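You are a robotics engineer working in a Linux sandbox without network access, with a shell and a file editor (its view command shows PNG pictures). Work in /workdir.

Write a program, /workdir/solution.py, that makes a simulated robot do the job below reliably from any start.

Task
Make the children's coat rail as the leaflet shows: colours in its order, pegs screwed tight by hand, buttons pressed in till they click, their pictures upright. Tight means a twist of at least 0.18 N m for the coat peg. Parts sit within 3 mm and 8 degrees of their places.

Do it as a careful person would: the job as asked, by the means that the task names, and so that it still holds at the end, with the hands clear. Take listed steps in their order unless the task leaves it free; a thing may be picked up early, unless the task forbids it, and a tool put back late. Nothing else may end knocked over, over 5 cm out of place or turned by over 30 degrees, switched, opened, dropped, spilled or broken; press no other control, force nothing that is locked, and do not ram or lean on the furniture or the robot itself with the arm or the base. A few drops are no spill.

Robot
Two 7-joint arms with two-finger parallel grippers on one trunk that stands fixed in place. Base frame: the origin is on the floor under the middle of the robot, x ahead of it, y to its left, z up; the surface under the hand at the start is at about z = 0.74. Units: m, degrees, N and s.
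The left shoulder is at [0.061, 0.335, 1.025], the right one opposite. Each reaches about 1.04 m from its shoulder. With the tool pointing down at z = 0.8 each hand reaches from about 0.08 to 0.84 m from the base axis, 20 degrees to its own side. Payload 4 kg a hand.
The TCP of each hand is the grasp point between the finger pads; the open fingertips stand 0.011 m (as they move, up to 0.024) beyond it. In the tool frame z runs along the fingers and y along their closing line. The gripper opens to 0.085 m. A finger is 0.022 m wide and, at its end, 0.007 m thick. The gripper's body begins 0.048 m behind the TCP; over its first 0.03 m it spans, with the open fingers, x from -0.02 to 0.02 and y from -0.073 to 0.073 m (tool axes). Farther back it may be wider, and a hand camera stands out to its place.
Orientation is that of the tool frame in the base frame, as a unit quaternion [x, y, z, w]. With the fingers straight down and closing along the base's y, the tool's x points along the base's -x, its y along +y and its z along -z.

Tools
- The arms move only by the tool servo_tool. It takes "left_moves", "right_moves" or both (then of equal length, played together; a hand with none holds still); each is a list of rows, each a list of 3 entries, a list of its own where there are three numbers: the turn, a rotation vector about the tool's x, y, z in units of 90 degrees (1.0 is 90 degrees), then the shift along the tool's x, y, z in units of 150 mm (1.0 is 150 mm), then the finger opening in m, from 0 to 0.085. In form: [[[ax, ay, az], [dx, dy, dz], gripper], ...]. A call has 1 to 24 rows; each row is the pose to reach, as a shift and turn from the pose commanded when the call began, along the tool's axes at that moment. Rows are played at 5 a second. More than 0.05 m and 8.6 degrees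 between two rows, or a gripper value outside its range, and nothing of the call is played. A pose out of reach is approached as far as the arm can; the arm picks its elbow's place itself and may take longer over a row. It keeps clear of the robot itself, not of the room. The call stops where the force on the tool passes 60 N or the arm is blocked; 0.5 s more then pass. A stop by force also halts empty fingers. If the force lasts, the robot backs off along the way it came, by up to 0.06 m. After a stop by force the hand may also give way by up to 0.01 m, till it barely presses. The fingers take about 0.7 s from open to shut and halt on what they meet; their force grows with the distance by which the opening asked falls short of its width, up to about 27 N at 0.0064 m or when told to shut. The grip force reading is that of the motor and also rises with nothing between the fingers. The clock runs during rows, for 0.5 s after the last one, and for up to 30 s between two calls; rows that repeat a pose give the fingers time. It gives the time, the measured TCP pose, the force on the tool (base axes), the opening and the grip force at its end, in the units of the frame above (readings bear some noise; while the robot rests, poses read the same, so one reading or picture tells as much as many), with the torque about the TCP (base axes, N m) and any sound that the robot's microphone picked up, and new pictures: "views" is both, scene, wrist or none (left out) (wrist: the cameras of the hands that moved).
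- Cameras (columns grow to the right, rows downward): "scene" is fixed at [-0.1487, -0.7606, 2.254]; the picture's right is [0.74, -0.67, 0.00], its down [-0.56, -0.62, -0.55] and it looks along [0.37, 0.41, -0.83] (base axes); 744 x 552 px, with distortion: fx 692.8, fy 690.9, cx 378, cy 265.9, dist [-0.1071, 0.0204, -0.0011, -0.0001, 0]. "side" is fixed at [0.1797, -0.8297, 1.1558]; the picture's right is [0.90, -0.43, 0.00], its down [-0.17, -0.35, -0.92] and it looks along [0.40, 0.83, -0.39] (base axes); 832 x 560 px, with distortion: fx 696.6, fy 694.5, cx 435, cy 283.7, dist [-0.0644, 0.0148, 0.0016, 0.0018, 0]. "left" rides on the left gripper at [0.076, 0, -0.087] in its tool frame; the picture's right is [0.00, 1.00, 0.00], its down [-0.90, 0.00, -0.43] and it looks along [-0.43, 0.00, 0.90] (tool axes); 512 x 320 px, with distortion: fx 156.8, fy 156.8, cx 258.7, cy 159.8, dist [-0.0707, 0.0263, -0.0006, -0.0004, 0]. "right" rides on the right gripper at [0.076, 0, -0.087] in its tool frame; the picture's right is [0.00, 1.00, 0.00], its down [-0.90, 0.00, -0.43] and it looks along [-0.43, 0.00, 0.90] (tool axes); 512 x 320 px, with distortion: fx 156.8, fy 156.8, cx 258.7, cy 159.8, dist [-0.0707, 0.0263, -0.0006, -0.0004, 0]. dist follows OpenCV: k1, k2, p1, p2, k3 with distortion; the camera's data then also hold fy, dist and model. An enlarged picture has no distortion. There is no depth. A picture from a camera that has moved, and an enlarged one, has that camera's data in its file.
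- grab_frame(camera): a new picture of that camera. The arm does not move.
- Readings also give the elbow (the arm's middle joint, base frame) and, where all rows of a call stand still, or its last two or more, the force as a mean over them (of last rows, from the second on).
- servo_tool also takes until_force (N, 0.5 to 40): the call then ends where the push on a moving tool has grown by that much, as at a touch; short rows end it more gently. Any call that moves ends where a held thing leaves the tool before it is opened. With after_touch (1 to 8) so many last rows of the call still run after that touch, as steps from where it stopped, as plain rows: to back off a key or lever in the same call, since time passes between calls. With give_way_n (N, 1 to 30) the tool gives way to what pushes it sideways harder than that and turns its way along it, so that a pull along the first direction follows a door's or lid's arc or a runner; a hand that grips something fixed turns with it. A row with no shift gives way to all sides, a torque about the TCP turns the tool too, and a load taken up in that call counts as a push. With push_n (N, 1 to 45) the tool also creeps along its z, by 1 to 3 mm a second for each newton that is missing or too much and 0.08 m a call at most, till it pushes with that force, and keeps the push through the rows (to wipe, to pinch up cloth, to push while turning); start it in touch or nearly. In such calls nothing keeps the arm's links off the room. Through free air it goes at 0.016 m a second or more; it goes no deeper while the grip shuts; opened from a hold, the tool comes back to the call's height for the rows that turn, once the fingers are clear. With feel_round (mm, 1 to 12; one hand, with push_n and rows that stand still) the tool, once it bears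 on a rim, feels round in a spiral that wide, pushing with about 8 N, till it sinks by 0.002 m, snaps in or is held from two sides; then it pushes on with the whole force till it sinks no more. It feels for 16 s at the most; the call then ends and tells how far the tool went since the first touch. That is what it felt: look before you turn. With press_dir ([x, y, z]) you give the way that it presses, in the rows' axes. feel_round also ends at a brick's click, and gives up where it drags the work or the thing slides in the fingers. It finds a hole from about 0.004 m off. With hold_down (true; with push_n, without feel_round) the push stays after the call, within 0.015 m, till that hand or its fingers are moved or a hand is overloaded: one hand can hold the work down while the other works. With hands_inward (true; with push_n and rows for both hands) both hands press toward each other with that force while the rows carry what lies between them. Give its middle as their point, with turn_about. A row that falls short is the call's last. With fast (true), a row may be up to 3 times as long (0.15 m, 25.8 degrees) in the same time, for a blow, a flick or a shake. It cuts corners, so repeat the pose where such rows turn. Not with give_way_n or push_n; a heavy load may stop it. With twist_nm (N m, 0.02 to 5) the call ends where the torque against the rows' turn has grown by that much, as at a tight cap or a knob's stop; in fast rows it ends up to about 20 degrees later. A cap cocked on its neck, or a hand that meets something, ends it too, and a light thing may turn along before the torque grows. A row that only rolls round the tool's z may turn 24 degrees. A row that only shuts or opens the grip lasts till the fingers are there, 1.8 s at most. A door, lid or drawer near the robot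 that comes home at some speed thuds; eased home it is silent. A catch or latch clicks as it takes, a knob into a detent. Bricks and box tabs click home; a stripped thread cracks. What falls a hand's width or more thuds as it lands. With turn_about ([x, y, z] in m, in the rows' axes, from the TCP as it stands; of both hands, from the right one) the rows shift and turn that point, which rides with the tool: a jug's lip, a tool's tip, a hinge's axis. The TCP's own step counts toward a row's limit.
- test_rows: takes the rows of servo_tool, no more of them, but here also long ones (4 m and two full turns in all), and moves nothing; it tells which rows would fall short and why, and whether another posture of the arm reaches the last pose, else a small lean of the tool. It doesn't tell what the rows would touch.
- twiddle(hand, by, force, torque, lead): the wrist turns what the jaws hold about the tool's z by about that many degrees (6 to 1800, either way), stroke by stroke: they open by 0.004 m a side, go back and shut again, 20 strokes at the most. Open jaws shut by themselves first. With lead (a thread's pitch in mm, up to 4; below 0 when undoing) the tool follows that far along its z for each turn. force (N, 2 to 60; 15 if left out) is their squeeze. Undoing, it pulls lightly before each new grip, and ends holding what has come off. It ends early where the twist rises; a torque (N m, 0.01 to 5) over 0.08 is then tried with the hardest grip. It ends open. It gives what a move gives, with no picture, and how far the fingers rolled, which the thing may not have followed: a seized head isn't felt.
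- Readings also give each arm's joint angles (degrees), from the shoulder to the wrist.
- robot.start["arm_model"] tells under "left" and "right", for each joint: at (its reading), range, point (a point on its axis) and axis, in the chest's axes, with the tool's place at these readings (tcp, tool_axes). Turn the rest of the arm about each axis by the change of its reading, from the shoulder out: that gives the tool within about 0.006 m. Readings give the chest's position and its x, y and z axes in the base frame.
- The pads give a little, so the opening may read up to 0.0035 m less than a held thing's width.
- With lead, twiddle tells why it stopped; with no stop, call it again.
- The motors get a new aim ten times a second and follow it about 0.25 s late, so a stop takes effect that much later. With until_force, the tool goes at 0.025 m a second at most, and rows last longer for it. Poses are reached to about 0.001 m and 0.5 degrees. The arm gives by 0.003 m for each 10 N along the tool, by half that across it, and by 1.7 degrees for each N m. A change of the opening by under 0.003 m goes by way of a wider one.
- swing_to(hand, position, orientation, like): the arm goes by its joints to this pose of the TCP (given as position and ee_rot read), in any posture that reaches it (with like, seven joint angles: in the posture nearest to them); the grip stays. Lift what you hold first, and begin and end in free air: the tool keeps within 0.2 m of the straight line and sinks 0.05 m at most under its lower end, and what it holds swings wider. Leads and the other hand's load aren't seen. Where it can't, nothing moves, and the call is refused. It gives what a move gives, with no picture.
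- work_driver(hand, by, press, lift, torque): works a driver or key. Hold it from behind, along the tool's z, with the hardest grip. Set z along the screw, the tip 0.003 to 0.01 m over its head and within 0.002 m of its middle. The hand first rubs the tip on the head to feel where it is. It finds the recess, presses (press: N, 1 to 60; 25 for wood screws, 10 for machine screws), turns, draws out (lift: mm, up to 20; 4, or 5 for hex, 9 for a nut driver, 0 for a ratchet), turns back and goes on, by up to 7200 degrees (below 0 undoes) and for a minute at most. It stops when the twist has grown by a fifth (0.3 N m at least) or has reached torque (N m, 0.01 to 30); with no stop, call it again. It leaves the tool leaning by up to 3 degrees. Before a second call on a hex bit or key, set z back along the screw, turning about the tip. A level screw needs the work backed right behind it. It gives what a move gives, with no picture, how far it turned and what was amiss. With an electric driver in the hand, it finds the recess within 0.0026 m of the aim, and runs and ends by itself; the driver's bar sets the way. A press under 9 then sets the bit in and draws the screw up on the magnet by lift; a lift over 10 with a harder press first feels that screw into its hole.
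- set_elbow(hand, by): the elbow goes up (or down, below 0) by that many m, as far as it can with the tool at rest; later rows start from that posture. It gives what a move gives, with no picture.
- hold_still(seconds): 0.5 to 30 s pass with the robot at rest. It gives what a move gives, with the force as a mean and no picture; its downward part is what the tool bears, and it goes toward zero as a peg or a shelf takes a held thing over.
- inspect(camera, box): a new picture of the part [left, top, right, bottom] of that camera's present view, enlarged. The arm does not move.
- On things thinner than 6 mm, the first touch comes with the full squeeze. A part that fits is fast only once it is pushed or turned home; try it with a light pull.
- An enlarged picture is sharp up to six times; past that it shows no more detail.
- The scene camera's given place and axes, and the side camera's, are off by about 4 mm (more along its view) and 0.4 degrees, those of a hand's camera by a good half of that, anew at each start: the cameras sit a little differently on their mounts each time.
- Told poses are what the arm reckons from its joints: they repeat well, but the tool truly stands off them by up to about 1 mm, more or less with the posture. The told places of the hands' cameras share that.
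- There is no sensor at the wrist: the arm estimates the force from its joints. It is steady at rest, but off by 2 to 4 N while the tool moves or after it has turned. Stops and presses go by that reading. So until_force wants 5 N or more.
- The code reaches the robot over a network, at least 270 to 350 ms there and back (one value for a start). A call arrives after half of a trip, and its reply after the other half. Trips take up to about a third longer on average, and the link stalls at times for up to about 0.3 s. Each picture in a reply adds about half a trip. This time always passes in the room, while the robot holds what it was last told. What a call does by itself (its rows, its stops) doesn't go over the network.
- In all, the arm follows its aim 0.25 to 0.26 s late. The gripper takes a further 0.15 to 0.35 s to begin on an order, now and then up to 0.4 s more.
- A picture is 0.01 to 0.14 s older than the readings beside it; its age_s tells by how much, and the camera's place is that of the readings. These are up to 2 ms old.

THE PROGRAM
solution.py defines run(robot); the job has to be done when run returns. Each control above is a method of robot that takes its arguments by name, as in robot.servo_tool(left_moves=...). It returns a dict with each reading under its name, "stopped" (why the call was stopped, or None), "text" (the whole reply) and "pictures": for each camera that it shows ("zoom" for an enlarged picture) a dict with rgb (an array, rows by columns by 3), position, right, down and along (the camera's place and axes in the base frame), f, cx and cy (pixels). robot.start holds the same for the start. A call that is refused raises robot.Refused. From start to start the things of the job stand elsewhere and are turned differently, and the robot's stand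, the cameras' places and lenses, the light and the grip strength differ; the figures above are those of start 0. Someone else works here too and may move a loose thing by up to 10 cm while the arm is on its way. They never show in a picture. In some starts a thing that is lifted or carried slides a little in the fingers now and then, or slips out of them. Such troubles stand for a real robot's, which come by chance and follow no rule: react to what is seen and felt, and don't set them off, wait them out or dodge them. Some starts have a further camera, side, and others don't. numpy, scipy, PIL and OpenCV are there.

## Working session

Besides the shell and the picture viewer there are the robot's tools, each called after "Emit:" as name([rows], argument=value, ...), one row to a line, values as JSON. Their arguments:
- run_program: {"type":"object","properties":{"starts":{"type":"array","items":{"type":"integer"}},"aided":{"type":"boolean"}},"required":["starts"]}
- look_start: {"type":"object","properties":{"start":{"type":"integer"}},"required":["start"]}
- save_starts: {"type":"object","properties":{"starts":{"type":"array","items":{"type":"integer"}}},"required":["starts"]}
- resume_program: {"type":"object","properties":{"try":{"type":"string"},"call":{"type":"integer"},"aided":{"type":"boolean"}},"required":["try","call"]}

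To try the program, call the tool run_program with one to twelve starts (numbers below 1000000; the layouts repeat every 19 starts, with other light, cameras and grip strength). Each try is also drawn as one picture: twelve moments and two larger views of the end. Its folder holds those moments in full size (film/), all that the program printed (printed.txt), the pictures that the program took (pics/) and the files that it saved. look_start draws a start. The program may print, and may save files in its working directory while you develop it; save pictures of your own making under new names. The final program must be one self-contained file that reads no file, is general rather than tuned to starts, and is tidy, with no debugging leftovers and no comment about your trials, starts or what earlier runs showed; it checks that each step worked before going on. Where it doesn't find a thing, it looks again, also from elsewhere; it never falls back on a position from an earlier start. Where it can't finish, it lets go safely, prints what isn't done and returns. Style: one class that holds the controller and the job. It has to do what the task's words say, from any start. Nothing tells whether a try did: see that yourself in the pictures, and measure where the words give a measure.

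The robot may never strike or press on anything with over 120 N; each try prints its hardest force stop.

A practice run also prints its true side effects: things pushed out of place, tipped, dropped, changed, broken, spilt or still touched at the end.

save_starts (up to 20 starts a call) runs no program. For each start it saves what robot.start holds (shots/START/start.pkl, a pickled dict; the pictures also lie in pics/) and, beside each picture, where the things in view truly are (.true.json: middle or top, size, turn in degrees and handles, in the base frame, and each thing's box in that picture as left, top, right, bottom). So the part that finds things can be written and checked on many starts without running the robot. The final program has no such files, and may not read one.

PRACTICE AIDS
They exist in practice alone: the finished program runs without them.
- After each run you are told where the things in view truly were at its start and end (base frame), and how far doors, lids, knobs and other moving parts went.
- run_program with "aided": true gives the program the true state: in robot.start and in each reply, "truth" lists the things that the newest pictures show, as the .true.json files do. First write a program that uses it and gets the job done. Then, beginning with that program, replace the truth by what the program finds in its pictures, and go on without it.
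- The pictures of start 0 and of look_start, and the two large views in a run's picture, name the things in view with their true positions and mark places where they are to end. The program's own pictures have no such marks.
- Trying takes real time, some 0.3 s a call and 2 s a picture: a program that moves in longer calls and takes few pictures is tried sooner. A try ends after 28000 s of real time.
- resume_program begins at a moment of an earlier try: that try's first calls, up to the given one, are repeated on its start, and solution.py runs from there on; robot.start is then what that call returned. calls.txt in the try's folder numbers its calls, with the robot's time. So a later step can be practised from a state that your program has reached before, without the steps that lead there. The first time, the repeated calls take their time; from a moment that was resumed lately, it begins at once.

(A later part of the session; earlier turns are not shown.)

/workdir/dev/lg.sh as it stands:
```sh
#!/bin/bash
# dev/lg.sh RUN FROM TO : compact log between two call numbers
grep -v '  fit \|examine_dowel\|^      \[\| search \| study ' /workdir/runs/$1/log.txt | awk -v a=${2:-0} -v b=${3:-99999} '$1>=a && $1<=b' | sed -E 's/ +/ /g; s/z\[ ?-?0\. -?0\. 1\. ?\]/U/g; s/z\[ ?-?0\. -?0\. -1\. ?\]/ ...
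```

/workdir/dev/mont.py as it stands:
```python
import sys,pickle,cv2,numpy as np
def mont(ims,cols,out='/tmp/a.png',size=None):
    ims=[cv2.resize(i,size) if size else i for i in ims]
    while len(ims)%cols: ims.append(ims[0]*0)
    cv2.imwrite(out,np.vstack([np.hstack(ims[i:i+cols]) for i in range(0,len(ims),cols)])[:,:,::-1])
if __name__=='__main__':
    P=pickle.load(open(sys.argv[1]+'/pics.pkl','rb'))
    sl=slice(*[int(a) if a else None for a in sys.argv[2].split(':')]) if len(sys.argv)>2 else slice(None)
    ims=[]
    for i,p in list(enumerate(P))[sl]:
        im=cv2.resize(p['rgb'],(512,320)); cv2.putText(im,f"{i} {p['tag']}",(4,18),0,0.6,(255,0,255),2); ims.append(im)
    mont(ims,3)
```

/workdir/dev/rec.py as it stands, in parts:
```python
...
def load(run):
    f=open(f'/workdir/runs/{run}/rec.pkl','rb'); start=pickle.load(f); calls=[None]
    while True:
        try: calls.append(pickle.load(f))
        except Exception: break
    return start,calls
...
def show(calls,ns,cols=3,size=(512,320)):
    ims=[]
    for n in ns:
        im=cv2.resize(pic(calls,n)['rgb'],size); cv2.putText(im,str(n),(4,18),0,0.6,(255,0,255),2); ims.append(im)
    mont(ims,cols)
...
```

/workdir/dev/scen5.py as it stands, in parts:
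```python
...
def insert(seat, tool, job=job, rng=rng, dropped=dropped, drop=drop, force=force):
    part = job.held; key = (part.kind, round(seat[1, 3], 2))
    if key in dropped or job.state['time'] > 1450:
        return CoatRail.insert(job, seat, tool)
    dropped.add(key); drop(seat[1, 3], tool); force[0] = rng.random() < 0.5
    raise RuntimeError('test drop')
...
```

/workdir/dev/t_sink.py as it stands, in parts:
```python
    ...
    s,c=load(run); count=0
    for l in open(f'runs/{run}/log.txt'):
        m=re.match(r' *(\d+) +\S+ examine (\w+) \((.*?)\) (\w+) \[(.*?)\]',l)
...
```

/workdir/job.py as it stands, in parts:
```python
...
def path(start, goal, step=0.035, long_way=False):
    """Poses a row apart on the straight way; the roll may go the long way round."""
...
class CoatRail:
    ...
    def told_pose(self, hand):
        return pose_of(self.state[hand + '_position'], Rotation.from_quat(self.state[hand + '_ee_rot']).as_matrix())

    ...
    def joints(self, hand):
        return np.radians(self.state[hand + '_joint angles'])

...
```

```bash
cd /workdir; grep -n "DROPPED red collar" runs/022_start26/log.txt; n=$(grep "DROPPED red collar" runs/022_start26/log.txt | awk '{print $1}'); W=220 dev/lg.sh 022_start26 $n $((n+60)) | head -40
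```

```text
662: 623  1064.9 DROPPED red collar [0.5807 0.198  0.8574]
 623 1064.9 DROPPED red collar [0.5807 0.198 0.8574]
 623 1064.9 mount RAISED test drop
 628 1068.6 recover left -> None
 628 1068.6 TRUTH [0.581 0.196 0.78 ] tilt 31
 628 1068.6 === MOUNT collar 0
 634 1077.4 examine left (peg) None [0.512 0. 0.7955] -> None
 635 1077.4 examine left (peg) None [0.512 0.072 0.7955] -> None
 644 1090.3 rest left -> None [-10. -1. 4. 122. -0. 59. 148.]
 651 1096.5 examine right (peg) None [0.512 0.074 0.7955] -> None
 652 1096.5 examine right (peg) None [0.512 0.062 0.7955] -> None
 660 1108.7 examine right (peg) None [ 0.18 -0.374 0.7541] -> None
 662 1108.7 examine right (peg) None [0.402 0.204 0.7693] -> None
 663 1108.7 examine right (peg) None [0.398 0.206 0.7693] -> None
 664 1108.7 examine right (peg) None [0.51 0.214 0.7801] -> None
 665 1108.7 examine right (peg) None [0.566 0.48 0.7541] -> None
 666 1108.7 examine right (peg) None [0.502 0.44 0.7541] -> None
 669 1146.0 examine right (peg) None [ 0.374 -0.14 0.7693] -> None
 670 1146.0 examine right (peg) None [ 0.522 -0.17 0.7801] -> None
 672 1146.0 examine right (peg) None [0.514 0.194 0.7953] -> None
 675 1178.4 examine right (peg) None [ 0.846 -0.184 0.7693] -> None
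 676 1178.4 examine right (peg) None [ 0.77 -0.322 0.7541] -> None
 677 1178.4 examine right (peg) None [ 0.76 -0.032 0.7693] -> None
 679 1178.4 examine right (button,collar) red [0.8985 0.4687 0.756 ] -> None
 680 1178.4 examine right (peg) None [0.768 0.346 0.7541] -> None
 681 1178.4 examine right (peg) None [0.85 0.33 0.7693] -> None
 682 1178.4 examine right (peg) None [0.89 0.378 0.7541] -> None
 683 1209.3 rest right -> None [ -1. -1. 12. 121. 0. 60. 148.]
```

```bash
cd /workdir; python3 dev/rec.py 022_start26 627 628 629 630 631 632 633 2>&1 | tail -3; python3 - <<'E'
import sys; sys.path.insert(0,'dev')
from rec import *
s,c=load('022_start26')
print([(n,c[n][0]) for n in range(622,650)])
show(c,[n for n in range(622,650) if c[n][0]=='inspect'][:6])
E
for s in 20 21 23 30 33; do echo "== $s"; for n in $(grep "mount RAISED it is not where" runs/022_start$s/log.txt | awk '{print $1}'); do W=230 dev/lg.sh 022_start$s $((n-22)) $((n+1)) | grep -v "approach\|set_elbow\|rest " | tail -9; echo; done; done
```

```text
    p=dict(list(calls[n][2]['pictures'].values())[0]); p['rgb']=cv2.imdecode(p['rgb'],-1); return p
           ~~~~~~~~~~~~~~~~~~~~~~~~~~~~~~~~~~~~~~^^^
IndexError: list index out of range
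[(622, 'servo_tool'), (623, 'servo_tool'), (624, 'servo_tool'), (625, 'servo_tool'), (626, 'inspect'), (627, 'inspect'), (628, 'inspect'), (629, 'servo_tool'), (630, 'inspect'), (631, 'inspect'), (632, 'servo_tool'), (633, 'inspect'), (634, 'inspect'), (635, 'inspect'), (636, 'inspect'), (637, 'inspect'), (638, 'inspect'), (639, 'inspect'), (640, 'inspect'), (641, 'servo_tool'), (642, 'inspect'), (643, 'inspect'), (644, 'servo_tool'), (645, 'servo_tool'), (646, 'inspect'), (647, 'inspect'), (648, 'servo_tool'), (649, 'inspect')]
== 20
 206 295.3 === MOUNT button 1
 207 300.0 plan_pick right . <[640.8 23.9 769. ] U b-0.2> rec -> {hand=right tool=<[624.9 -62.8 793.8] z[ 0.71 -0. -0.71] b180.0> manner=rec}
 212 303.8 examine right (button) yellow [ 0.6387 -0.0628 0.775 ] . -> None
 215 307.8 examine right (button,collar) yellow [ 0.6783 -0.0654 0.756 ] -> None
 218 307.8 examine right (button,collar) yellow [ 0.6784 -0.0655 0.756 ] -> None
 219 307.8 close_in RAISED it is not where it was
 219 307.8 mount RAISED it is not where it was
 219 307.8 recover right -> None
 219 307.8 === MOUNT button 1

 261 378.9 examine left (button) yellow [ 0.633 -0.0676 0.775 ] . -> None
 264 381.2 examine left (button,collar) yellow [ 0.6871 -0.0504 0.756 ] -> [yellow collar <[684. -51. 754.2] U b0.0>]
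 266 381.2 examine left (button,collar) yellow [0.5052 0.0253 0.756 ] -> [yellow collar <[501.2 27.2 752.1] z[-0.38 -0.01 0.92] b-0.4>?]
 267 381.2 examine left (peg) None [0.938 0.134 0.7695] -> None
 268 381.2 examine left (peg) None [0.944 0.138 0.7695] -> None
 269 381.2 close_in RAISED it is not where it was
 269 381.2 mount RAISED it is not where it was
 270 389.2 recover left -> None
 270 389.2 === MOUNT button 1

== 21
 224 350.9 mount left button 0 -> None cpu11.3
 224 350.9 === MOUNT button 1
 224 350.9 plan_pick left . <[588.2 122.1 769. ] U b0.2> rec -> {hand=right tool=<[ 531.7 -233.8 783.5] D b120.0> manner=rec}
 230 357.3 examine right (button) yellow [ 0.5317 -0.2338 0.759 ] . -> [yellow button <[ 531.9 -234. 759. ] U b147.0>]
 232 361.6 examine right (button) yellow [ 0.5319 -0.234 0.759 ] . -> None
 241 364.6 close_in RAISED it is not where it was
 241 364.6 mount RAISED it is not where it was
 241 364.6 recover right -> None
 241 364.6 === MOUNT button 1

== 23
 448 702.4 plan_pick left . <[539.9 160. 770.2] U b0.0> rec -> {hand=left tool=<[596.3 264.9 773.5] D b-75.0> manner=rec}
 452 710.0 examine left (collar) red [0.5963 0.2649 0.7542] . -> [red collar <[595.8 265.3 754.2] U b-0.0>]
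 454 713.6 examine left (collar) red [0.5958 0.2653 0.7542] . -> None
 458 716.3 examine left (button,collar) red [0.5459 0.296 0.756 ] -> [red collar <[534.8 306.8 754.2] U b0.0>]
 459 716.3 close_in RAISED it is not where it was
 459 716.3 mount RAISED it is not where it was
 460 720.9 recover left -> None
 460 720.9 === MOUNT collar 0
 460 720.9 plan_pick left . <[539.9 160. 770.2] U b0.0> rec -> {hand=left tool=<[534.8 306.8 773.5] D b-135.0> manner=rec}

== 30
 448 741.6 enter right . <[ 642.9 -104.4 794.2] D b153.4> -> True <[ 642.8 -104.7 794.3] D b153.7> snap
 451 746.0 check_seated right . <[ 642.6 -104.1 769. ] U b0.0> -> None
 451 746.0 mount right button 3 -> None cpu10.1
 451 746.0 === MOUNT button 4
 453 748.6 examine right (peg) None [ 0.6439 -0.2099 0.7835] . -> None
 456 750.8 mount RAISED it is not where it was
 456 750.8 recover right -> None
 456 750.8 === MOUNT button 4
 456 750.8 plan_pick right . <[ 642.5 -192. 769. ] U b0.0> rec -> {hand=right tool=<[ 520.2 -366.3 783.5] D b-15.0> manner=rec}

== 33
 196 292.1 examine left (button) red [0.668 0.5353 0.756 ] . -> [red button <[668.1 535.2 755.9] z[-0.91 -0.41 0. ] b-65.6>]
 197 294.3 plan_pick left . <[589.9 106.1 769. ] U b0.2> rec -> None
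 197 294.3 plan_pick left . <[589.9 106.1 769. ] U b0.2> rec -> {hand=left tool=<[674.2 521.9 778.7] z[-0.14 0.31 -0.94] b-65.6> manner=rec}
 200 299.6 examine left (button) red [0.6681 0.5352 0.7559] . -> None
 203 302.5 examine left (button,collar) red [0.668 0.5364 0.756 ] -> [red button <[667.5 534.1 756.3] z[-0.9 -0.43 0.04] b-64.7>?]
 204 302.5 close_in RAISED it is not where it was
 204 302.5 mount RAISED it is not where it was
 204 302.5 recover left -> None
 204 302.5 === MOUNT button 0
```

View /tmp/a.png

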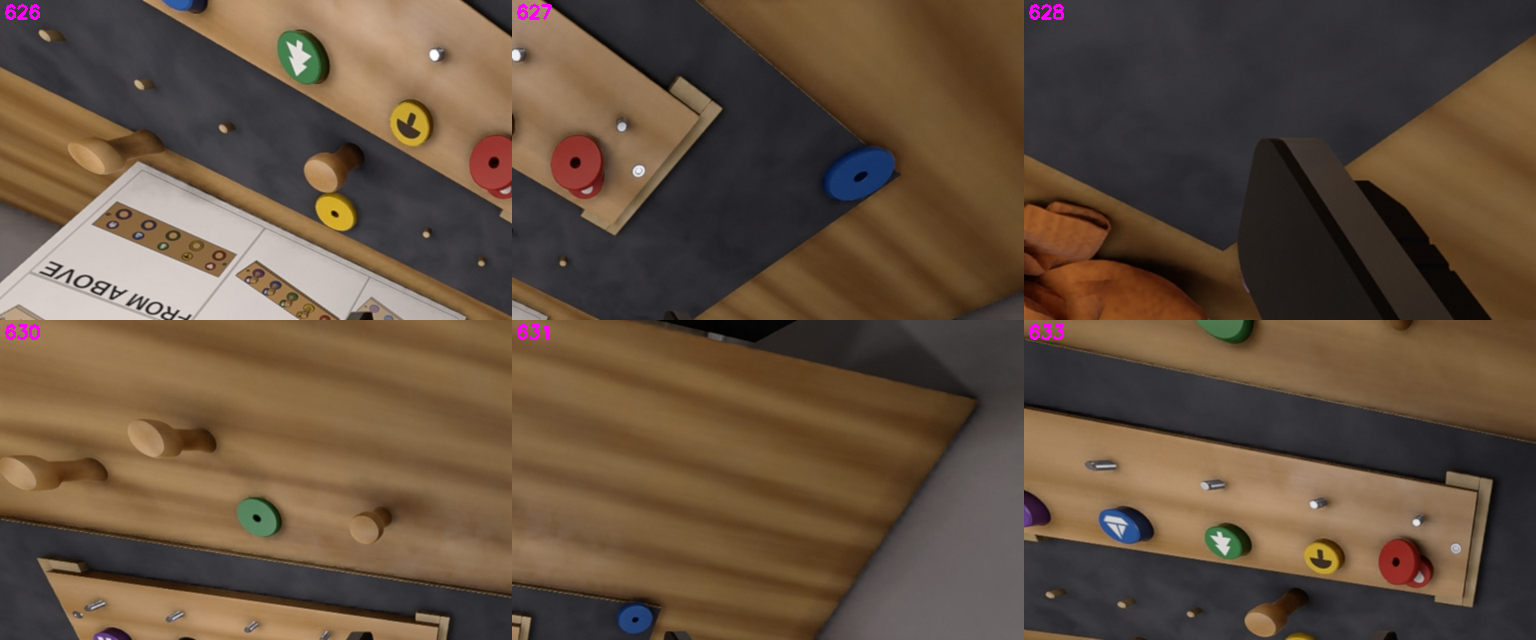

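```bash
cd /workdir; W=210 dev/lg.sh 022_start20 196 330 | grep -v "approach\|set_elbow\|rest \|(peg)" | head -60; python3 - <<'E'
import sys; sys.path.insert(0,'dev')
from rec import *
s,c=load('022_start20')
show(c,[n for n in (203,204,205,206,211,212,215,218,260,261,264) if c[n][0]=='inspect'][:9])
E
```

```text
 197 276.9 measure_grip right -> None <[ 0.6 0.1 22.9] D b103.9>
 202 292.3 DROPPED yellow button [ 0.6086 -0.0574 0.8688]
 202 292.3 mount RAISED test drop
 205 295.3 examine right (button,collar) yellow [ 0.6497 -0.0691 0.756 ] -> [yellow button <[638.7 -62.8 775. ] D b0.0>]
 206 295.3 recover right -> None cpu1.1
 206 295.3 TRUTH [ 0.643 -0.065 0.769] tilt 180
 206 295.3 === MOUNT button 1
 207 300.0 plan_pick right . <[640.8 23.9 769. ] U b-0.2> rec -> {hand=right tool=<[624.9 -62.8 793.8] z[ 0.71 -0. -0.71] b180.0> manner=rec}
 212 303.8 examine right (button) yellow [ 0.6387 -0.0628 0.775 ] . -> None
 215 307.8 examine right (button,collar) yellow [ 0.6783 -0.0654 0.756 ] -> None
 218 307.8 examine right (button,collar) yellow [ 0.6784 -0.0655 0.756 ] -> None
 219 307.8 close_in RAISED it is not where it was
 219 307.8 mount RAISED it is not where it was
 219 307.8 recover right -> None
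 219 307.8 === MOUNT button 1
 227 321.6 examine right (button,collar) yellow [ 0.6504 -0.0456 0.756 ] -> [yellow button <[638.8 -69.1 775. ] D b-0.0>]
 247 349.6 plan_pick left . <[640.8 23.9 769. ] U b-0.2> rec -> {hand=right tool=<[642.4 -82.4 793.8] z[-0.18 0.68 -0.71] b105.0> manner=rec}
 251 359.6 examine right (button) yellow [ 0.6388 -0.0691 0.775 ] . -> [yellow button <[641.6 -67. 775. ] D b-0.0>]
 253 363.2 examine right (button) yellow [ 0.6416 -0.067 0.775 ] . -> [yellow button <[641.3 -66.7 777.5] z[-0.08 0.15 -0.98] b0.7>]
 253 363.2 close_in right . {hand=right tool=<[642.4 -82.4 793.8] z[-0.18 0.68 -0.71] b105.0> manner=rec} -> False cpu1.4
 253 363.2 plan_pick right . <[640.8 23.9 769. ] U b-0.2> rec -> {hand=left tool=<[629.4 -72.8 796.7] z[ 0.63 0.27 -0.73] b-175.7> manner=rec}
 259 374.2 examine left (button) yellow [ 0.6413 -0.0667 0.7775] . -> [yellow button <[633. -67.6 775. ] D b0.7>]
 261 378.9 examine left (button) yellow [ 0.633 -0.0676 0.775 ] . -> None
 264 381.2 examine left (button,collar) yellow [ 0.6871 -0.0504 0.756 ] -> [yellow collar <[684. -51. 754.2] U b0.0>]
 266 381.2 examine left (button,collar) yellow [0.5052 0.0253 0.756 ] -> [yellow collar <[501.2 27.2 752.1] z[-0.38 -0.01 0.92] b-0.4>?]
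 269 381.2 close_in RAISED it is not where it was
 269 381.2 mount RAISED it is not where it was
 270 389.2 recover left -> None
 270 389.2 === MOUNT button 1
 276 395.9 examine left (button,collar) yellow [ 0.6498 -0.0847 0.756 ] -> [yellow button <[634.8 -53.5 782.3] z[ 0.31 -0.54 -0.78] b10.8>?]
 298 424.1 examine right (button) yellow [ 0.6348 -0.0535 0.7823] . -> [yellow button <[637.2 -66. 775. ] D b10.8>]
 298 424.1 plan_pick right . <[640.8 23.9 769. ] U b-0.2> rec -> {hand=right tool=<[640.8 -79.3 793.8] z[-0.18 0.68 -0.71] b105.0> manner=rec}
 302 429.6 examine right (button) yellow [ 0.6372 -0.066 0.775 ] . -> [yellow button <[641.4 -66.8 775. ] D b10.8>]
 304 433.7 examine right (button) yellow [ 0.6414 -0.0668 0.775 ] . -> [yellow button <[641.2 -66.6 777.7] z[-0.1 0.16 -0.98] b11.5>]
 304 433.7 close_in right . {hand=right tool=<[640.8 -79.3 793.8] z[-0.18 0.68 -0.71] b105.0> manner=rec} -> False cpu1.6
 304 433.7 plan_pick right . <[640.8 23.9 769. ] U b-0.2> rec -> {hand=left tool=<[642.6 -56. 798.4] z[-0.05 -0.59 -0.81] b-83.3> manner=rec}
 309 444.8 examine left (button) yellow [ 0.6412 -0.0666 0.7777] . -> [yellow button <[641.7 -63.9 775. ] D b11.5>]
 311 447.8 examine left (button) yellow [ 0.6417 -0.0639 0.775 ] . -> [yellow button <[641.8 -63.9 775. ] D b11.5>]
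 311 447.8 close_in left . {hand=left tool=<[642.6 -56. 798.4] z[-0.05 -0.59 -0.81] b-83.3> manner=rec} -> False
 311 447.8 plan_pick left . <[640.8 23.9 769. ] U b-0.2> rec -> {hand=left tool=<[645.4 -50.6 793.8] z[-0.18 -0.68 -0.71] b-105.0> manner=rec}
 316 452.9 examine left (button) yellow [ 0.6418 -0.0639 0.775 ] . -> [yellow button <[641.9 -62.9 775. ] D b11.5>]
 318 456.6 examine left (button) yellow [ 0.6419 -0.0629 0.775 ] . -> [yellow button <[641.5 -63.6 775. ] D b11.5>]
 318 456.6 close_in left . {hand=left tool=<[645.4 -50.6 793.8] z[-0.18 -0.68 -0.71] b-105.0> manner=rec} -> True
 320 461.6 close_on left . <[641.5 -63.6 775. ] D b11.5> <[645.1 -50.3 793.8] z[-0.18 -0.68 -0.71] b-105.0> -> None <[644.5 -51.1 793.5] z[-0.19 -0.68 -0.71] b-104.7> 0.0315 [ 2.7 -2. 0.7] [-1.5 1.3 -0.1] [ 6. 
 322 463.2 measure_grip left -> None <[-6. -0. 27.7] z[-0.7 -0. 0.71] b-109.5>
 327 474.9 measure_grip left -> None <[-6.4 0.1 28.1] z[-0.72 0. 0.69] b-109.1>
 330 483.3 set_down left -> None
 330 483.3 plan_pick left . <[640.8 23.9 769. ] U b-0.2> rec -> {hand=left tool=<[391.4 -72.9 774.5] z[-0.24 0.35 -0.9 ] b-95.9> manner=rec} cpu2.4
```

View /tmp/a.png

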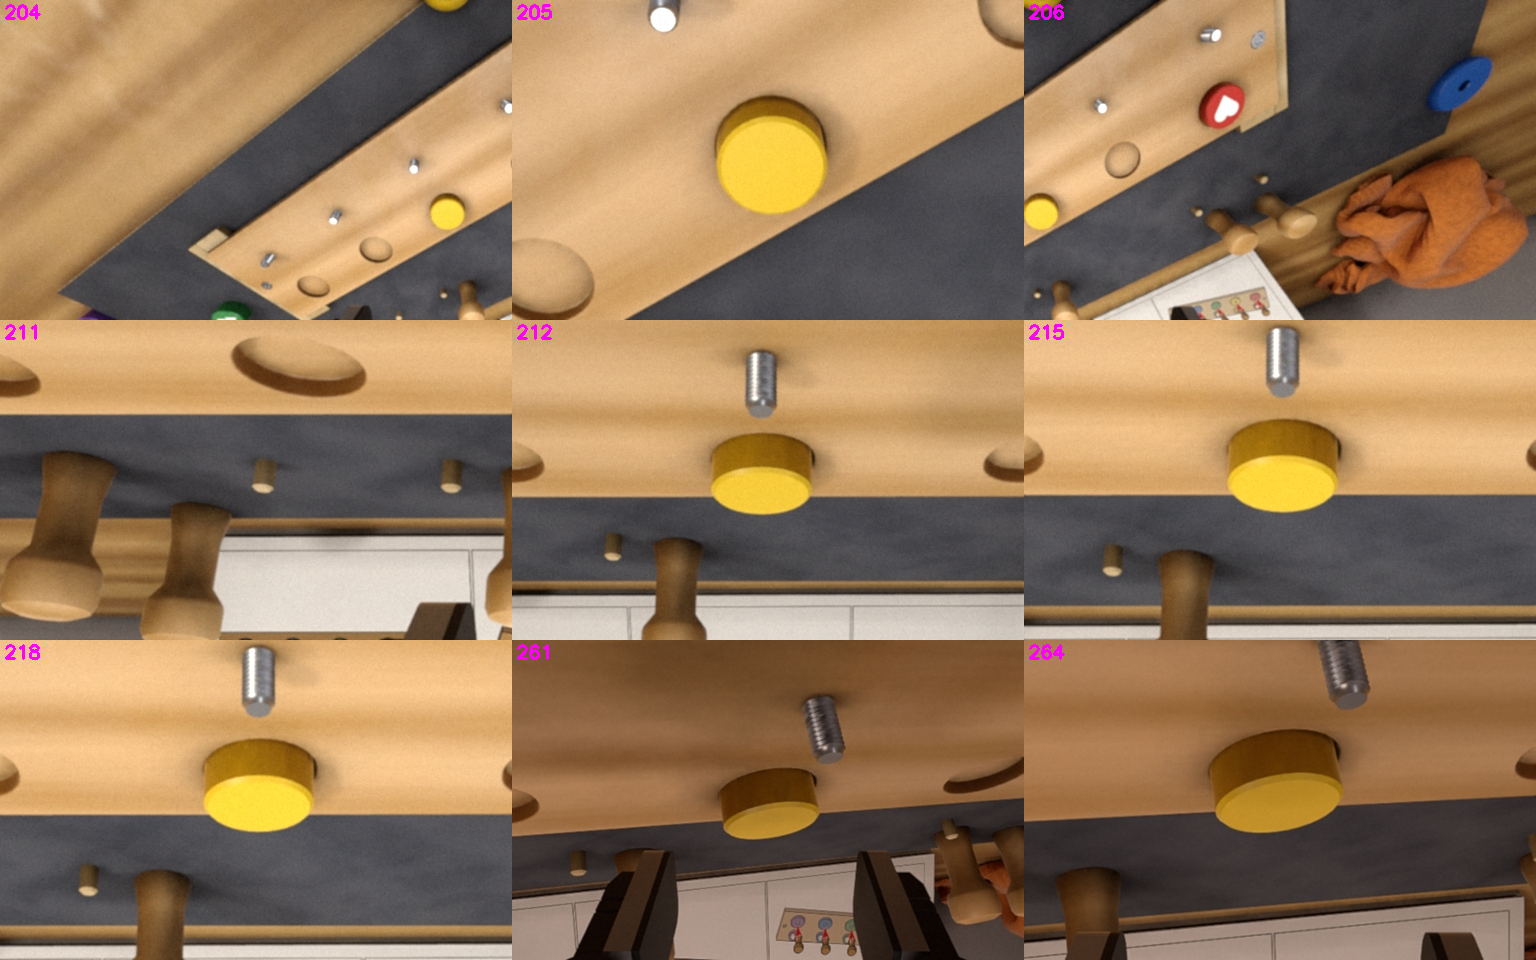

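```bash
cd /workdir; W=200 dev/lg.sh 022_start31 748 775 | grep -v "(peg)" | head -20; echo; W=200 dev/lg.sh 022_start21 572 600 | grep -v "(peg)" | head -20; python3 - <<'E'
import sys,re; sys.path.insert(0,'dev')
from rec import *
for run in ('022_start24','022_start27','022_start33'):
    s,c=load(run); L=open(f'runs/{run}/log.txt').read().split('\n')
    for i,l in enumerate(L):
        if 'DROPPED' in l:
            n=int(l.split()[0]); m=next(int(x.split()[0]) for x in L[i:] if ' recover ' in x)
            kinds=[c[k][0] for k in range(n+1,m+1)]
            if 'inspect' not in kinds:
                print(run,l,kinds)
                for k in range(n-2,m+1):
                    r=c[k][2]
                    if c[k][0]!='inspect':
                        h='left' if 'left_moves' in c[k][1] or c[k][1].get('hand')=='left' else 'right'
                        print('   ',k,c[k][0],h,len(c[k][1].get(h+'_moves',[])),r[h+'_position'],np.round(r[h+'_joint angles']),r['stopped'],r['text'][:150].replace('\n',' ') if 'short' in r['text'] or 'reach' in r['text'] else '')
E
```

```text
 748 1301.5 measure_grip right -> None <[ 0.1 -0. 19. ] D b90.2>
 752 1307.1 measure_seat right collar <[589.8 -56. 770.2] U b-0.1> -> <[589.8 -55.8 770.2] U b-0.1>
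 753 1307.1 measure_grip right -> None <[ 0.1 0. 19.2] D b90.2>
 755 1310.0 measure_grip right -> None <[-0. -0. 19.4] D b90.2>
 755 1310.0 line_up right . <[589.8 -55.8 770.2] U b-0.1> <[590. -56. 789.2] D b150.0> -> <[589.8 -55.7 789.6] D b150.0> <[590.1 -56.1 809. ] D b150.2>
 756 1313.8 approach right <[589.8 -55.7 807.6] D b150.0> <[589.8 -55.7 786.6] D b150.0> -> False <[590.6 -55.5 789.3] D b149.6> (-1.3000,-2.0000,6.6000)
 756 1313.8 enter right . <[589.8 -55.7 789.6] D b150.0> -> True <[590.6 -55.5 789.3] D b149.6>
 759 1317.9 check_seated right . <[589.8 -55.8 770.2] U b-0.1> -> None
 759 1317.9 mount right collar 3 -> None cpu2.1
 759 1317.9 === MOUNT collar 4
 759 1317.9 plan_pick right . <[ 589.7 -144. 770.2] U b-0.1> rec -> {hand=left tool=<[732.9 524.7 763.5] D b-135.0> manner=rec}
 760 1323.0 rest right -> None [ 10. -1. 23. 121. 0. 60. 147.]
 760 1323.0 close_in RAISED found no way there
 760 1323.0 mount RAISED found no way there
 760 1323.0 recover left -> None
 760 1323.0 === MOUNT collar 4
 760 1323.0 plan_pick left . <[ 589.7 -144. 770.2] U b-0.1> rec -> {hand=left tool=<[732.9 524.7 763.5] D b-105.0> manner=rec}
 763 1327.1 examine left (collar) purple [0.7329 0.5247 0.7442] . -> [purple collar <[732.1 523.6 744.2] U b-0.0>]
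 765 1330.3 examine left (collar) purple [0.7321 0.5236 0.7442] . -> [purple collar <[732.1 524. 744.2] U b-0.0>]
 765 1330.3 close_in left . {hand=left tool=<[732.9 524.7 763.5] D b-105.0> manner=rec} -> True

 573 922.5 recover left -> None cpu1.3
 573 922.5 TRUTH [0.568 0.082 0.77 ] tilt 0
 573 922.5 === MOUNT collar 1
 573 922.5 plan_pick left . <[535.7 121.9 770.2] U b0.2> rec -> {hand=left tool=<[564.9 81.1 789.5] D b-90.0> manner=rec}
 576 929.6 examine left (collar) yellow [0.5649 0.0811 0.7702] . -> [yellow collar <[564.3 81.4 770.2] U b-0.0>]
 578 933.0 examine left (collar) yellow [0.5643 0.0814 0.7702] . -> [yellow collar <[564.4 81.4 770.2] U b-0.0>]
 578 933.0 close_in left . {hand=left tool=<[564.9 81.1 789.5] D b-90.0> manner=rec} -> True
 579 936.0 approach left <[564.4 81.4 815.5] D b-90.0> <[564.4 81.4 789.5] D b-90.0> -> False <[564.7 81.5 790.2] D b-90.4> (-2.2000,0.7000,-1.0000)
 580 938.1 close_on left . <[564.4 81.4 770.2] U b-0.0> <[564.4 81.4 789.5] D b-90.0> -> None <[564.9 81.5 790.6] D b-90.4> 0.0428 [-0.9 1.6 1.3] [ 0. 1.2 -0.1] [23. 50. -4. 79. 4. 51. 61.]
 582 939.7 measure_grip left -> None <[ 0.6 -0.1 19.9] D b-90.4>
 585 944.8 * servo_tool e tool; the commanded pose is now the measured one None None [ 8. 47. -24. 82. 21. 55. 128.] [0.5673 0.1308 0.8256] 0.0047
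 585 946.4 mount RAISED it has slipped out of the fingers
 586 946.4 * servo_tool e tool; the commanded pose is now the measured one None None [ 8. 47. -24. 82. 21. 55. 128.] [0.5674 0.1308 0.8256] 0.0000
 586 947.4 recover left -> None
 586 947.4 TRUTH [0.564 0.131 0.777] tilt 21
 586 947.4 === MOUNT collar 1
 587 947.4 * set_elbow None None [ 11. 46. -18. 82. 16. 54. 131.] [0.5673 0.1306 0.8258] 0.0000
022_start24  373   582.4 DROPPED purple button [ 0.641  -0.1138  0.8581] ['servo_tool']
    371 servo_tool right 23 [0.6318, -0.1352, 0.8585] [  38.   71.   48.   32.  -24.  102. -104.] None 
    372 servo_tool right 3 [0.6456, -0.0997, 0.8572] [  29.   82.  -71.    1.   88.  117. -116.] None 
    373 servo_tool right 1 [0.6456, -0.0998, 0.8572] [  29.   82.  -71.    1.   88.  117. -117.] None 
    374 servo_tool right 4 [0.6456, -0.0998, 0.8572] [  29.   82.  -71.    1.   88.  117. -117.] None time: 583.5 left_position: [0.3206, 0.3899, 0.9788] left_ee_rot: [-0.382, 0.924, -0.001, -0.001] left_force: [0.7, -0.6, -1.1] left_wrist_torque: [-0.
022_start27  761  1269.8 DROPPED blue collar [ 0.6089 -0.2008  0.8604] []
    759 servo_tool left 11 [0.5831, -0.2103, 0.8569] [ 29.  63. -14.  47. -21.  59. 125.] None 
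    760 servo_tool left 3 [0.6207, -0.195, 0.8576] [ 28.  68. -14.  36. -20.  66. 125.] None 
    761 servo_tool left 1 [0.6204, -0.1949, 0.8574] [ 28.  68. -14.  36. -20.  66. 125.] None 
022_start33  286   467.2 DROPPED yellow button [0.4925 0.0174 0.8695] []
    284 servo_tool right 12 [0.4817, 0.0006, 0.8682] [  53.   29.   20.  119.  -89.   10. -162.] None 
    285 servo_tool right 3 [0.502, 0.0353, 0.8688] [  71.   38.   46.  113.  -84.   26. -176.] None 
    286 servo_tool right 1 [0.5017, 0.0353, 0.8687] [  71.   38.   46.  113.  -84.   26. -175.] None 
```

```bash
cd /workdir; for s in 23 26 27 30 31 37; do for n in $(grep "FORCED" runs/022_start$s/log.txt | awk '{print $1}'); do echo "== $s $n"; W=230 dev/lg.sh 022_start$s $n $((n+24)) | grep "close_on\|close_in\|set_down\|RAISED\|examine" | head -7 | cut -c1-170; done; done; for s in 20 21 23 24 26 27 28 30 31 33 37 38; do echo -n "$s drops $(grep -c DROPPED runs/022_start$s/log.txt) turn_over $(grep -c ' turn_over' runs/022_start$s/log.txt) make_way $(grep -c ' make_way' runs/022_start$s/log.txt); "; done
```

```text
== 23 323
 328 508.6 examine left (button) blue [ 0.3892 -0.0002 0.757 ] . -> [blue button <[385.9 -2.3 756.1] z[ 0.49 -0.87 0.02] b29.3>]
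 330 512.4 examine left (button) blue [ 0.3859 -0.0023 0.7561] . -> [blue button <[385.6 -1.8 756.1] z[ 0.5 -0.87 -0.01] b30.1>]
 330 512.4 close_in left . {hand=left tool=<[388.6 0.8 776.4] z[ 0.03 -0.05 -1. ] b-150.0> manner=rec} -> True cpu1.1
 332 517.5 close_on left . <[385.6 -1.8 756.1] z[ 0.5 -0.87 -0.01] b30.1> <[385.8 -2. 775.5] z[-0.01 0.01 -1. ] b-149.9> -> None <[385.9 -2.4 775.8] z[-0.01 0.01 -1. ] b-
 339 532.1 set_down left -> None
 343 540.4 examine left (button) blue [0.3895 0.0001 0.756 ] . -> [blue button <[390. 0.3 756. ] z[-0. -1. -0.01] b-180.0>]
 343 540.4 close_in left . {hand=left tool=<[389.5 -12.3 774. ] z[ 0. 0.38 -0.93] b-90.3> manner=rec} -> False
== 26 325
 329 524.7 examine left (button) yellow [0.3901 0.1799 0.7566] . -> [yellow button <[390.9 179.8 755.9] z[-0. 1. -0.01] b-179.4>]
 331 528.7 examine left (button) yellow [0.3909 0.1798 0.7559] . -> [yellow button <[390.6 179.8 756. ] z[-0. 1. -0.01] b-179.7>]
 331 528.7 close_in left . {hand=left tool=<[390.1 179.8 776.1] z[-0. 0.01 -1. ] b-180.0> manner=rec} -> True cpu1.1
 333 533.8 close_on left . <[390.6 179.8 756. ] z[-0. 1. -0.01] b-179.7> <[390.6 179.9 775.5] z[-0. -0.01 -1. ] b-179.9> -> None <[391.1 180.5 776. ] z[ 0. -0.01 -1. ] b-
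 340 546.8 set_down left -> None
 343 552.3 examine left (button,collar) yellow [0.3966 0.1739 0.756 ] -> [yellow button <[395.9 179.7 756. ] z[0. 1. 0.] b0.1>]
 344 552.3 examine left (button) yellow [0.3959 0.1797 0.756 ] . -> [yellow button <[396. 179.7 756. ] z[ 0. 1. -0.] b-0.1>]
== 26 573
 573 962.0 examine right (peg) None [ 0.4932 -0.0075 0.7702] . -> [None peg <[493.3 -7. 770.4] z[-0.74 0.62 -0.25] b52.3>]
 577 971.2 examine left (peg) None [ 0.4933 -0.007 0.7704] . -> [None peg <[492.9 -7.7 770.3] z[-0.75 0.62 -0.25] b52.3>]
 579 975.1 examine left (peg) None [ 0.4929 -0.0077 0.7703] . -> [None peg <[493. -7.5 770.1] z[-0.75 0.61 -0.24] b52.7>]
 579 975.1 close_in left . {hand=left tool=<[490.5 -4.7 783.9] z[ 0.2 -0.16 -0.97] b-129.7> manner=rec} -> True cpu1.8
 581 981.8 close_on left . <[493. -7.5 770.1] z[-0.75 0.61 -0.24] b52.7> <[490.4 -5.3 783.7] z[ 0.19 -0.15 -0.97] b-129.2> -> None <[490.6 -5.8 783.6] z[ 0.18 -0.16 -0.97
 588 996.9 set_down left -> None
 592 1004.9 examine right (peg) None [0.339 0.0002 0.7539] . -> [None peg <[338.2 -0.5 754.1] z[0.01 1. 0.06] b-0.9>]
== 27 187
 191 281.1 examine left (button) red [0.4398 0. 0.7562] . -> [red button <[440.4 0.1 755.9] z[-0.25 0.97 -0.01] b13.2>]
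 193 284.5 examine left (button) red [0.4404 0.0001 0.7559] . -> [red button <[440.2 0. 756. ] z[-0.25 0.97 0. ] b14.6>]
 193 284.5 close_in left . {hand=left tool=<[439.8 -0.1 775.7] z[-0. 0.01 -1. ] b-165.1> manner=rec} -> True cpu1.0
 195 289.7 close_on left . <[440.2 0. 756. ] z[-0.25 0.97 0. ] b14.6> <[440.2 0. 775.5] D b-165.7> -> None <[441.2 -0. 775.6] D b-165.7> 0.0181 [0.9 0.9 0. ] [-1.2 -2.4 -
 202 303.2 set_down left -> None
 207 312.8 examine right (button) red [0.4389 0.0003 0.756 ] . -> [red button <[446. -0.9 755.8] z[-0. 1. -0.] b0.3>]
 207 312.8 close_in right . {hand=right tool=<[438.8 12.6 774.2] z[ 0. -0.37 -0.93] b90.3> manner=rec} -> False
== 30 307
 311 487.7 examine left (button) green [0.4381 0.0017 0.7554] . -> [green button <[440.6 2.2 756. ] z[-0.26 0.97 0. ] b14.9>]
 313 491.0 examine left (button) green [0.4406 0.0022 0.756 ] . -> [green button <[440.7 2.2 756. ] z[-0.26 0.97 -0. ] b14.6>]
 313 491.0 close_in left . {hand=left tool=<[438.1 1.6 774.9] z[-0. 0.01 -1. ] b-165.1> manner=rec} -> True cpu1.0
 315 496.6 close_on left . <[440.7 2.2 756. ] z[-0.26 0.97 -0. ] b14.6> <[440.7 2.3 775.5] D b-165.2> -> None <[440.6 1.5 775.3] D b-165.3> 0.0180 [ 0.8 -1.2 1.3] [-0.4 1
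 322 510.3 set_down left -> None
 326 519.8 examine right (button) green [ 0.4391 -0.0009 0.756 ] . -> [green button <[440.3 -1.6 756. ] z[-0. 1. -0.] b-180.0>]
 326 519.8 close_in right . {hand=right tool=<[439.1 11.5 774.1] z[-0. -0.38 -0.93] b90.0> manner=rec} -> False
== 31 167
 173 234.0 examine left (button) red [0.692 0.2078 0.7658] . -> [red button <[691.5 208.7 765.8] z[-1. 0.03 0. ] b-91.8>]
 175 238.8 examine left (button) red [0.6915 0.2087 0.7658] . -> [red button <[691.3 209. 765.8] z[-1. 0.03 0.01] b-91.6>]
 175 238.8 close_in left . {hand=left tool=<[692. 207.8 792.2] D b-92.1> manner=rec} -> True cpu1.2
 177 243.8 close_on left . <[691.3 209. 765.8] z[-1. 0.03 0.01] b-91.6> <[691.4 209. 792.3] z[-0.01 0. -1. ] b-91.6> -> None <[692. 208.4 791.7] z[-0.01 -0.01 -1. ] b-91.
 184 259.0 set_down left -> None
 189 269.1 examine right (button) red [ 0.4385 -0.0002 0.7559] . -> [red button <[436.9 0. 755.8] z[ 0.01 1. -0.01] b179.5>]
 191 272.6 examine right (button) red [0.4369 0. 0.7558] . -> [red button <[437.1 -0.1 755.7] z[ 0.01 1. -0.01] b179.4>]
== 31 410
 413 645.5 examine right (button) purple [ 0.4369 -0.0009 0.7566] . -> [purple button <[437. -0.7 756.1] z[ 0. -1. -0.01] b0.1>]
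 415 648.8 examine right (button) purple [ 0.437 -0.0007 0.7561] . -> [purple button <[437.1 -0.5 756. ] z[ 0. -1. -0.01] b0.1>]
 415 648.8 close_in right . {hand=right tool=<[436.9 -0.4 776. ] z[-0. -0.03 -1. ] b179.9> manner=rec} -> True cpu1.1
 417 654.0 close_on right . <[437.1 -0.5 756. ] z[ 0. -1. -0.01] b0.1> <[437.1 -0.6 775.5] z[ 0. 0.01 -1. ] b-179.9> -> None <[437.4 -0.3 775.9] z[-0. 0.01 -1. ] b-179.9>
 424 667.3 set_down right -> None
 429 677.5 examine left (button) purple [0.438 0.0004 0.7558] . -> [purple button <[439. 1. 756.] z[-0. -1. -0.] b179.8>]
 429 677.5 close_in left . {hand=left tool=<[438. -11.9 773.9] z[-0. 0.38 -0.93] b-89.9> manner=rec} -> False
== 31 493
 497 821.1 examine right (peg) None [0.504 0.1228 0.7586] . -> [None peg <[502.9 122.5 758.7] z[-0.97 -0.16 -0.16] b-169.7>]
 499 824.5 examine right (peg) None [0.5029 0.1225 0.7587] . -> [None peg <[502.8 122.5 758.4] z[-0.98 -0.15 -0.15] b-169.5>]
 499 824.5 close_in right . {hand=right tool=<[501.8 122.5 772.5] z[ 0.16 0.03 -0.99] b99.5> manner=rec} -> True cpu1.4
 501 830.0 close_on right . <[502.8 122.5 758.4] z[-0.98 -0.15 -0.15] b-169.5> <[500.7 122.2 772.3] z[ 0.15 0.02 -0.99] b98.6> -> None <[500.4 122.2 772.3] z[ 0.15 0.03 -
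 508 846.1 set_down right -> None
 512 853.6 examine right (button,collar) yellow [0.4418 0.1585 0.756 ] -> [yellow collar <[441.8 170.7 744.2] U b6.6>]
 513 853.6 examine right (peg) None [ 0.436 -0.026 0.7695] -> None
== 37 665
 665 2071.2 examine left (peg) None [0.5432 0.0409 0.774 ] . -> [None peg <[543.2 40.9 774.1] z[0.76 0.46 0.46] b-55.5>]
 668 2077.2 examine left (peg) None [0.5432 0.0409 0.7741] . -> [None peg <[543.4 41.1 773.9] z[0.76 0.47 0.45] b-55.5>]
 670 2081.1 examine left (peg) None [0.5434 0.0411 0.7739] . -> [None peg <[543.1 41.4 774.2] z[0.76 0.46 0.46] b-55.7>]
 670 2081.1 close_in left . {hand=left tool=<[537.7 37.5 786.6] z[ 0.39 0.24 -0.89] b-58.6> manner=rec} -> True cpu1.5
 672 2087.8 close_on left . <[543.1 41.4 774.2] z[0.76 0.46 0.46] b-55.7> <[537.6 38. 786.6] z[ 0.39 0.24 -0.89] b-58.8> -> None <[537.3 37.6 787.3] z[ 0.39 0.24 -0.89] b
 679 2105.3 set_down left -> None
 684 2115.3 examine right (peg) None [ 0.436 -0.034 0.7695] -> None
20 drops 10 turn_over 1 make_way 0; 21 drops 7 turn_over 0 make_way 0; 23 drops 10 turn_over 0 make_way 0; 24 drops 11 turn_over 1 make_way 0; 26 drops 7 turn_over 0 make_way 2; 27 drops 10 turn_over 0 make_way 1; 28 drops 11 turn_over 1 make_way 1; 30 drops 9 turn_over 0 make_way 1; 31 drops 11 turn_over 1 make_way 0; 33 drops 3 turn_over 0 make_way 3; 37 drops 2 turn_over 0 make_way 0; 38 drops 3 turn_over 0 make_way 0; 
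```

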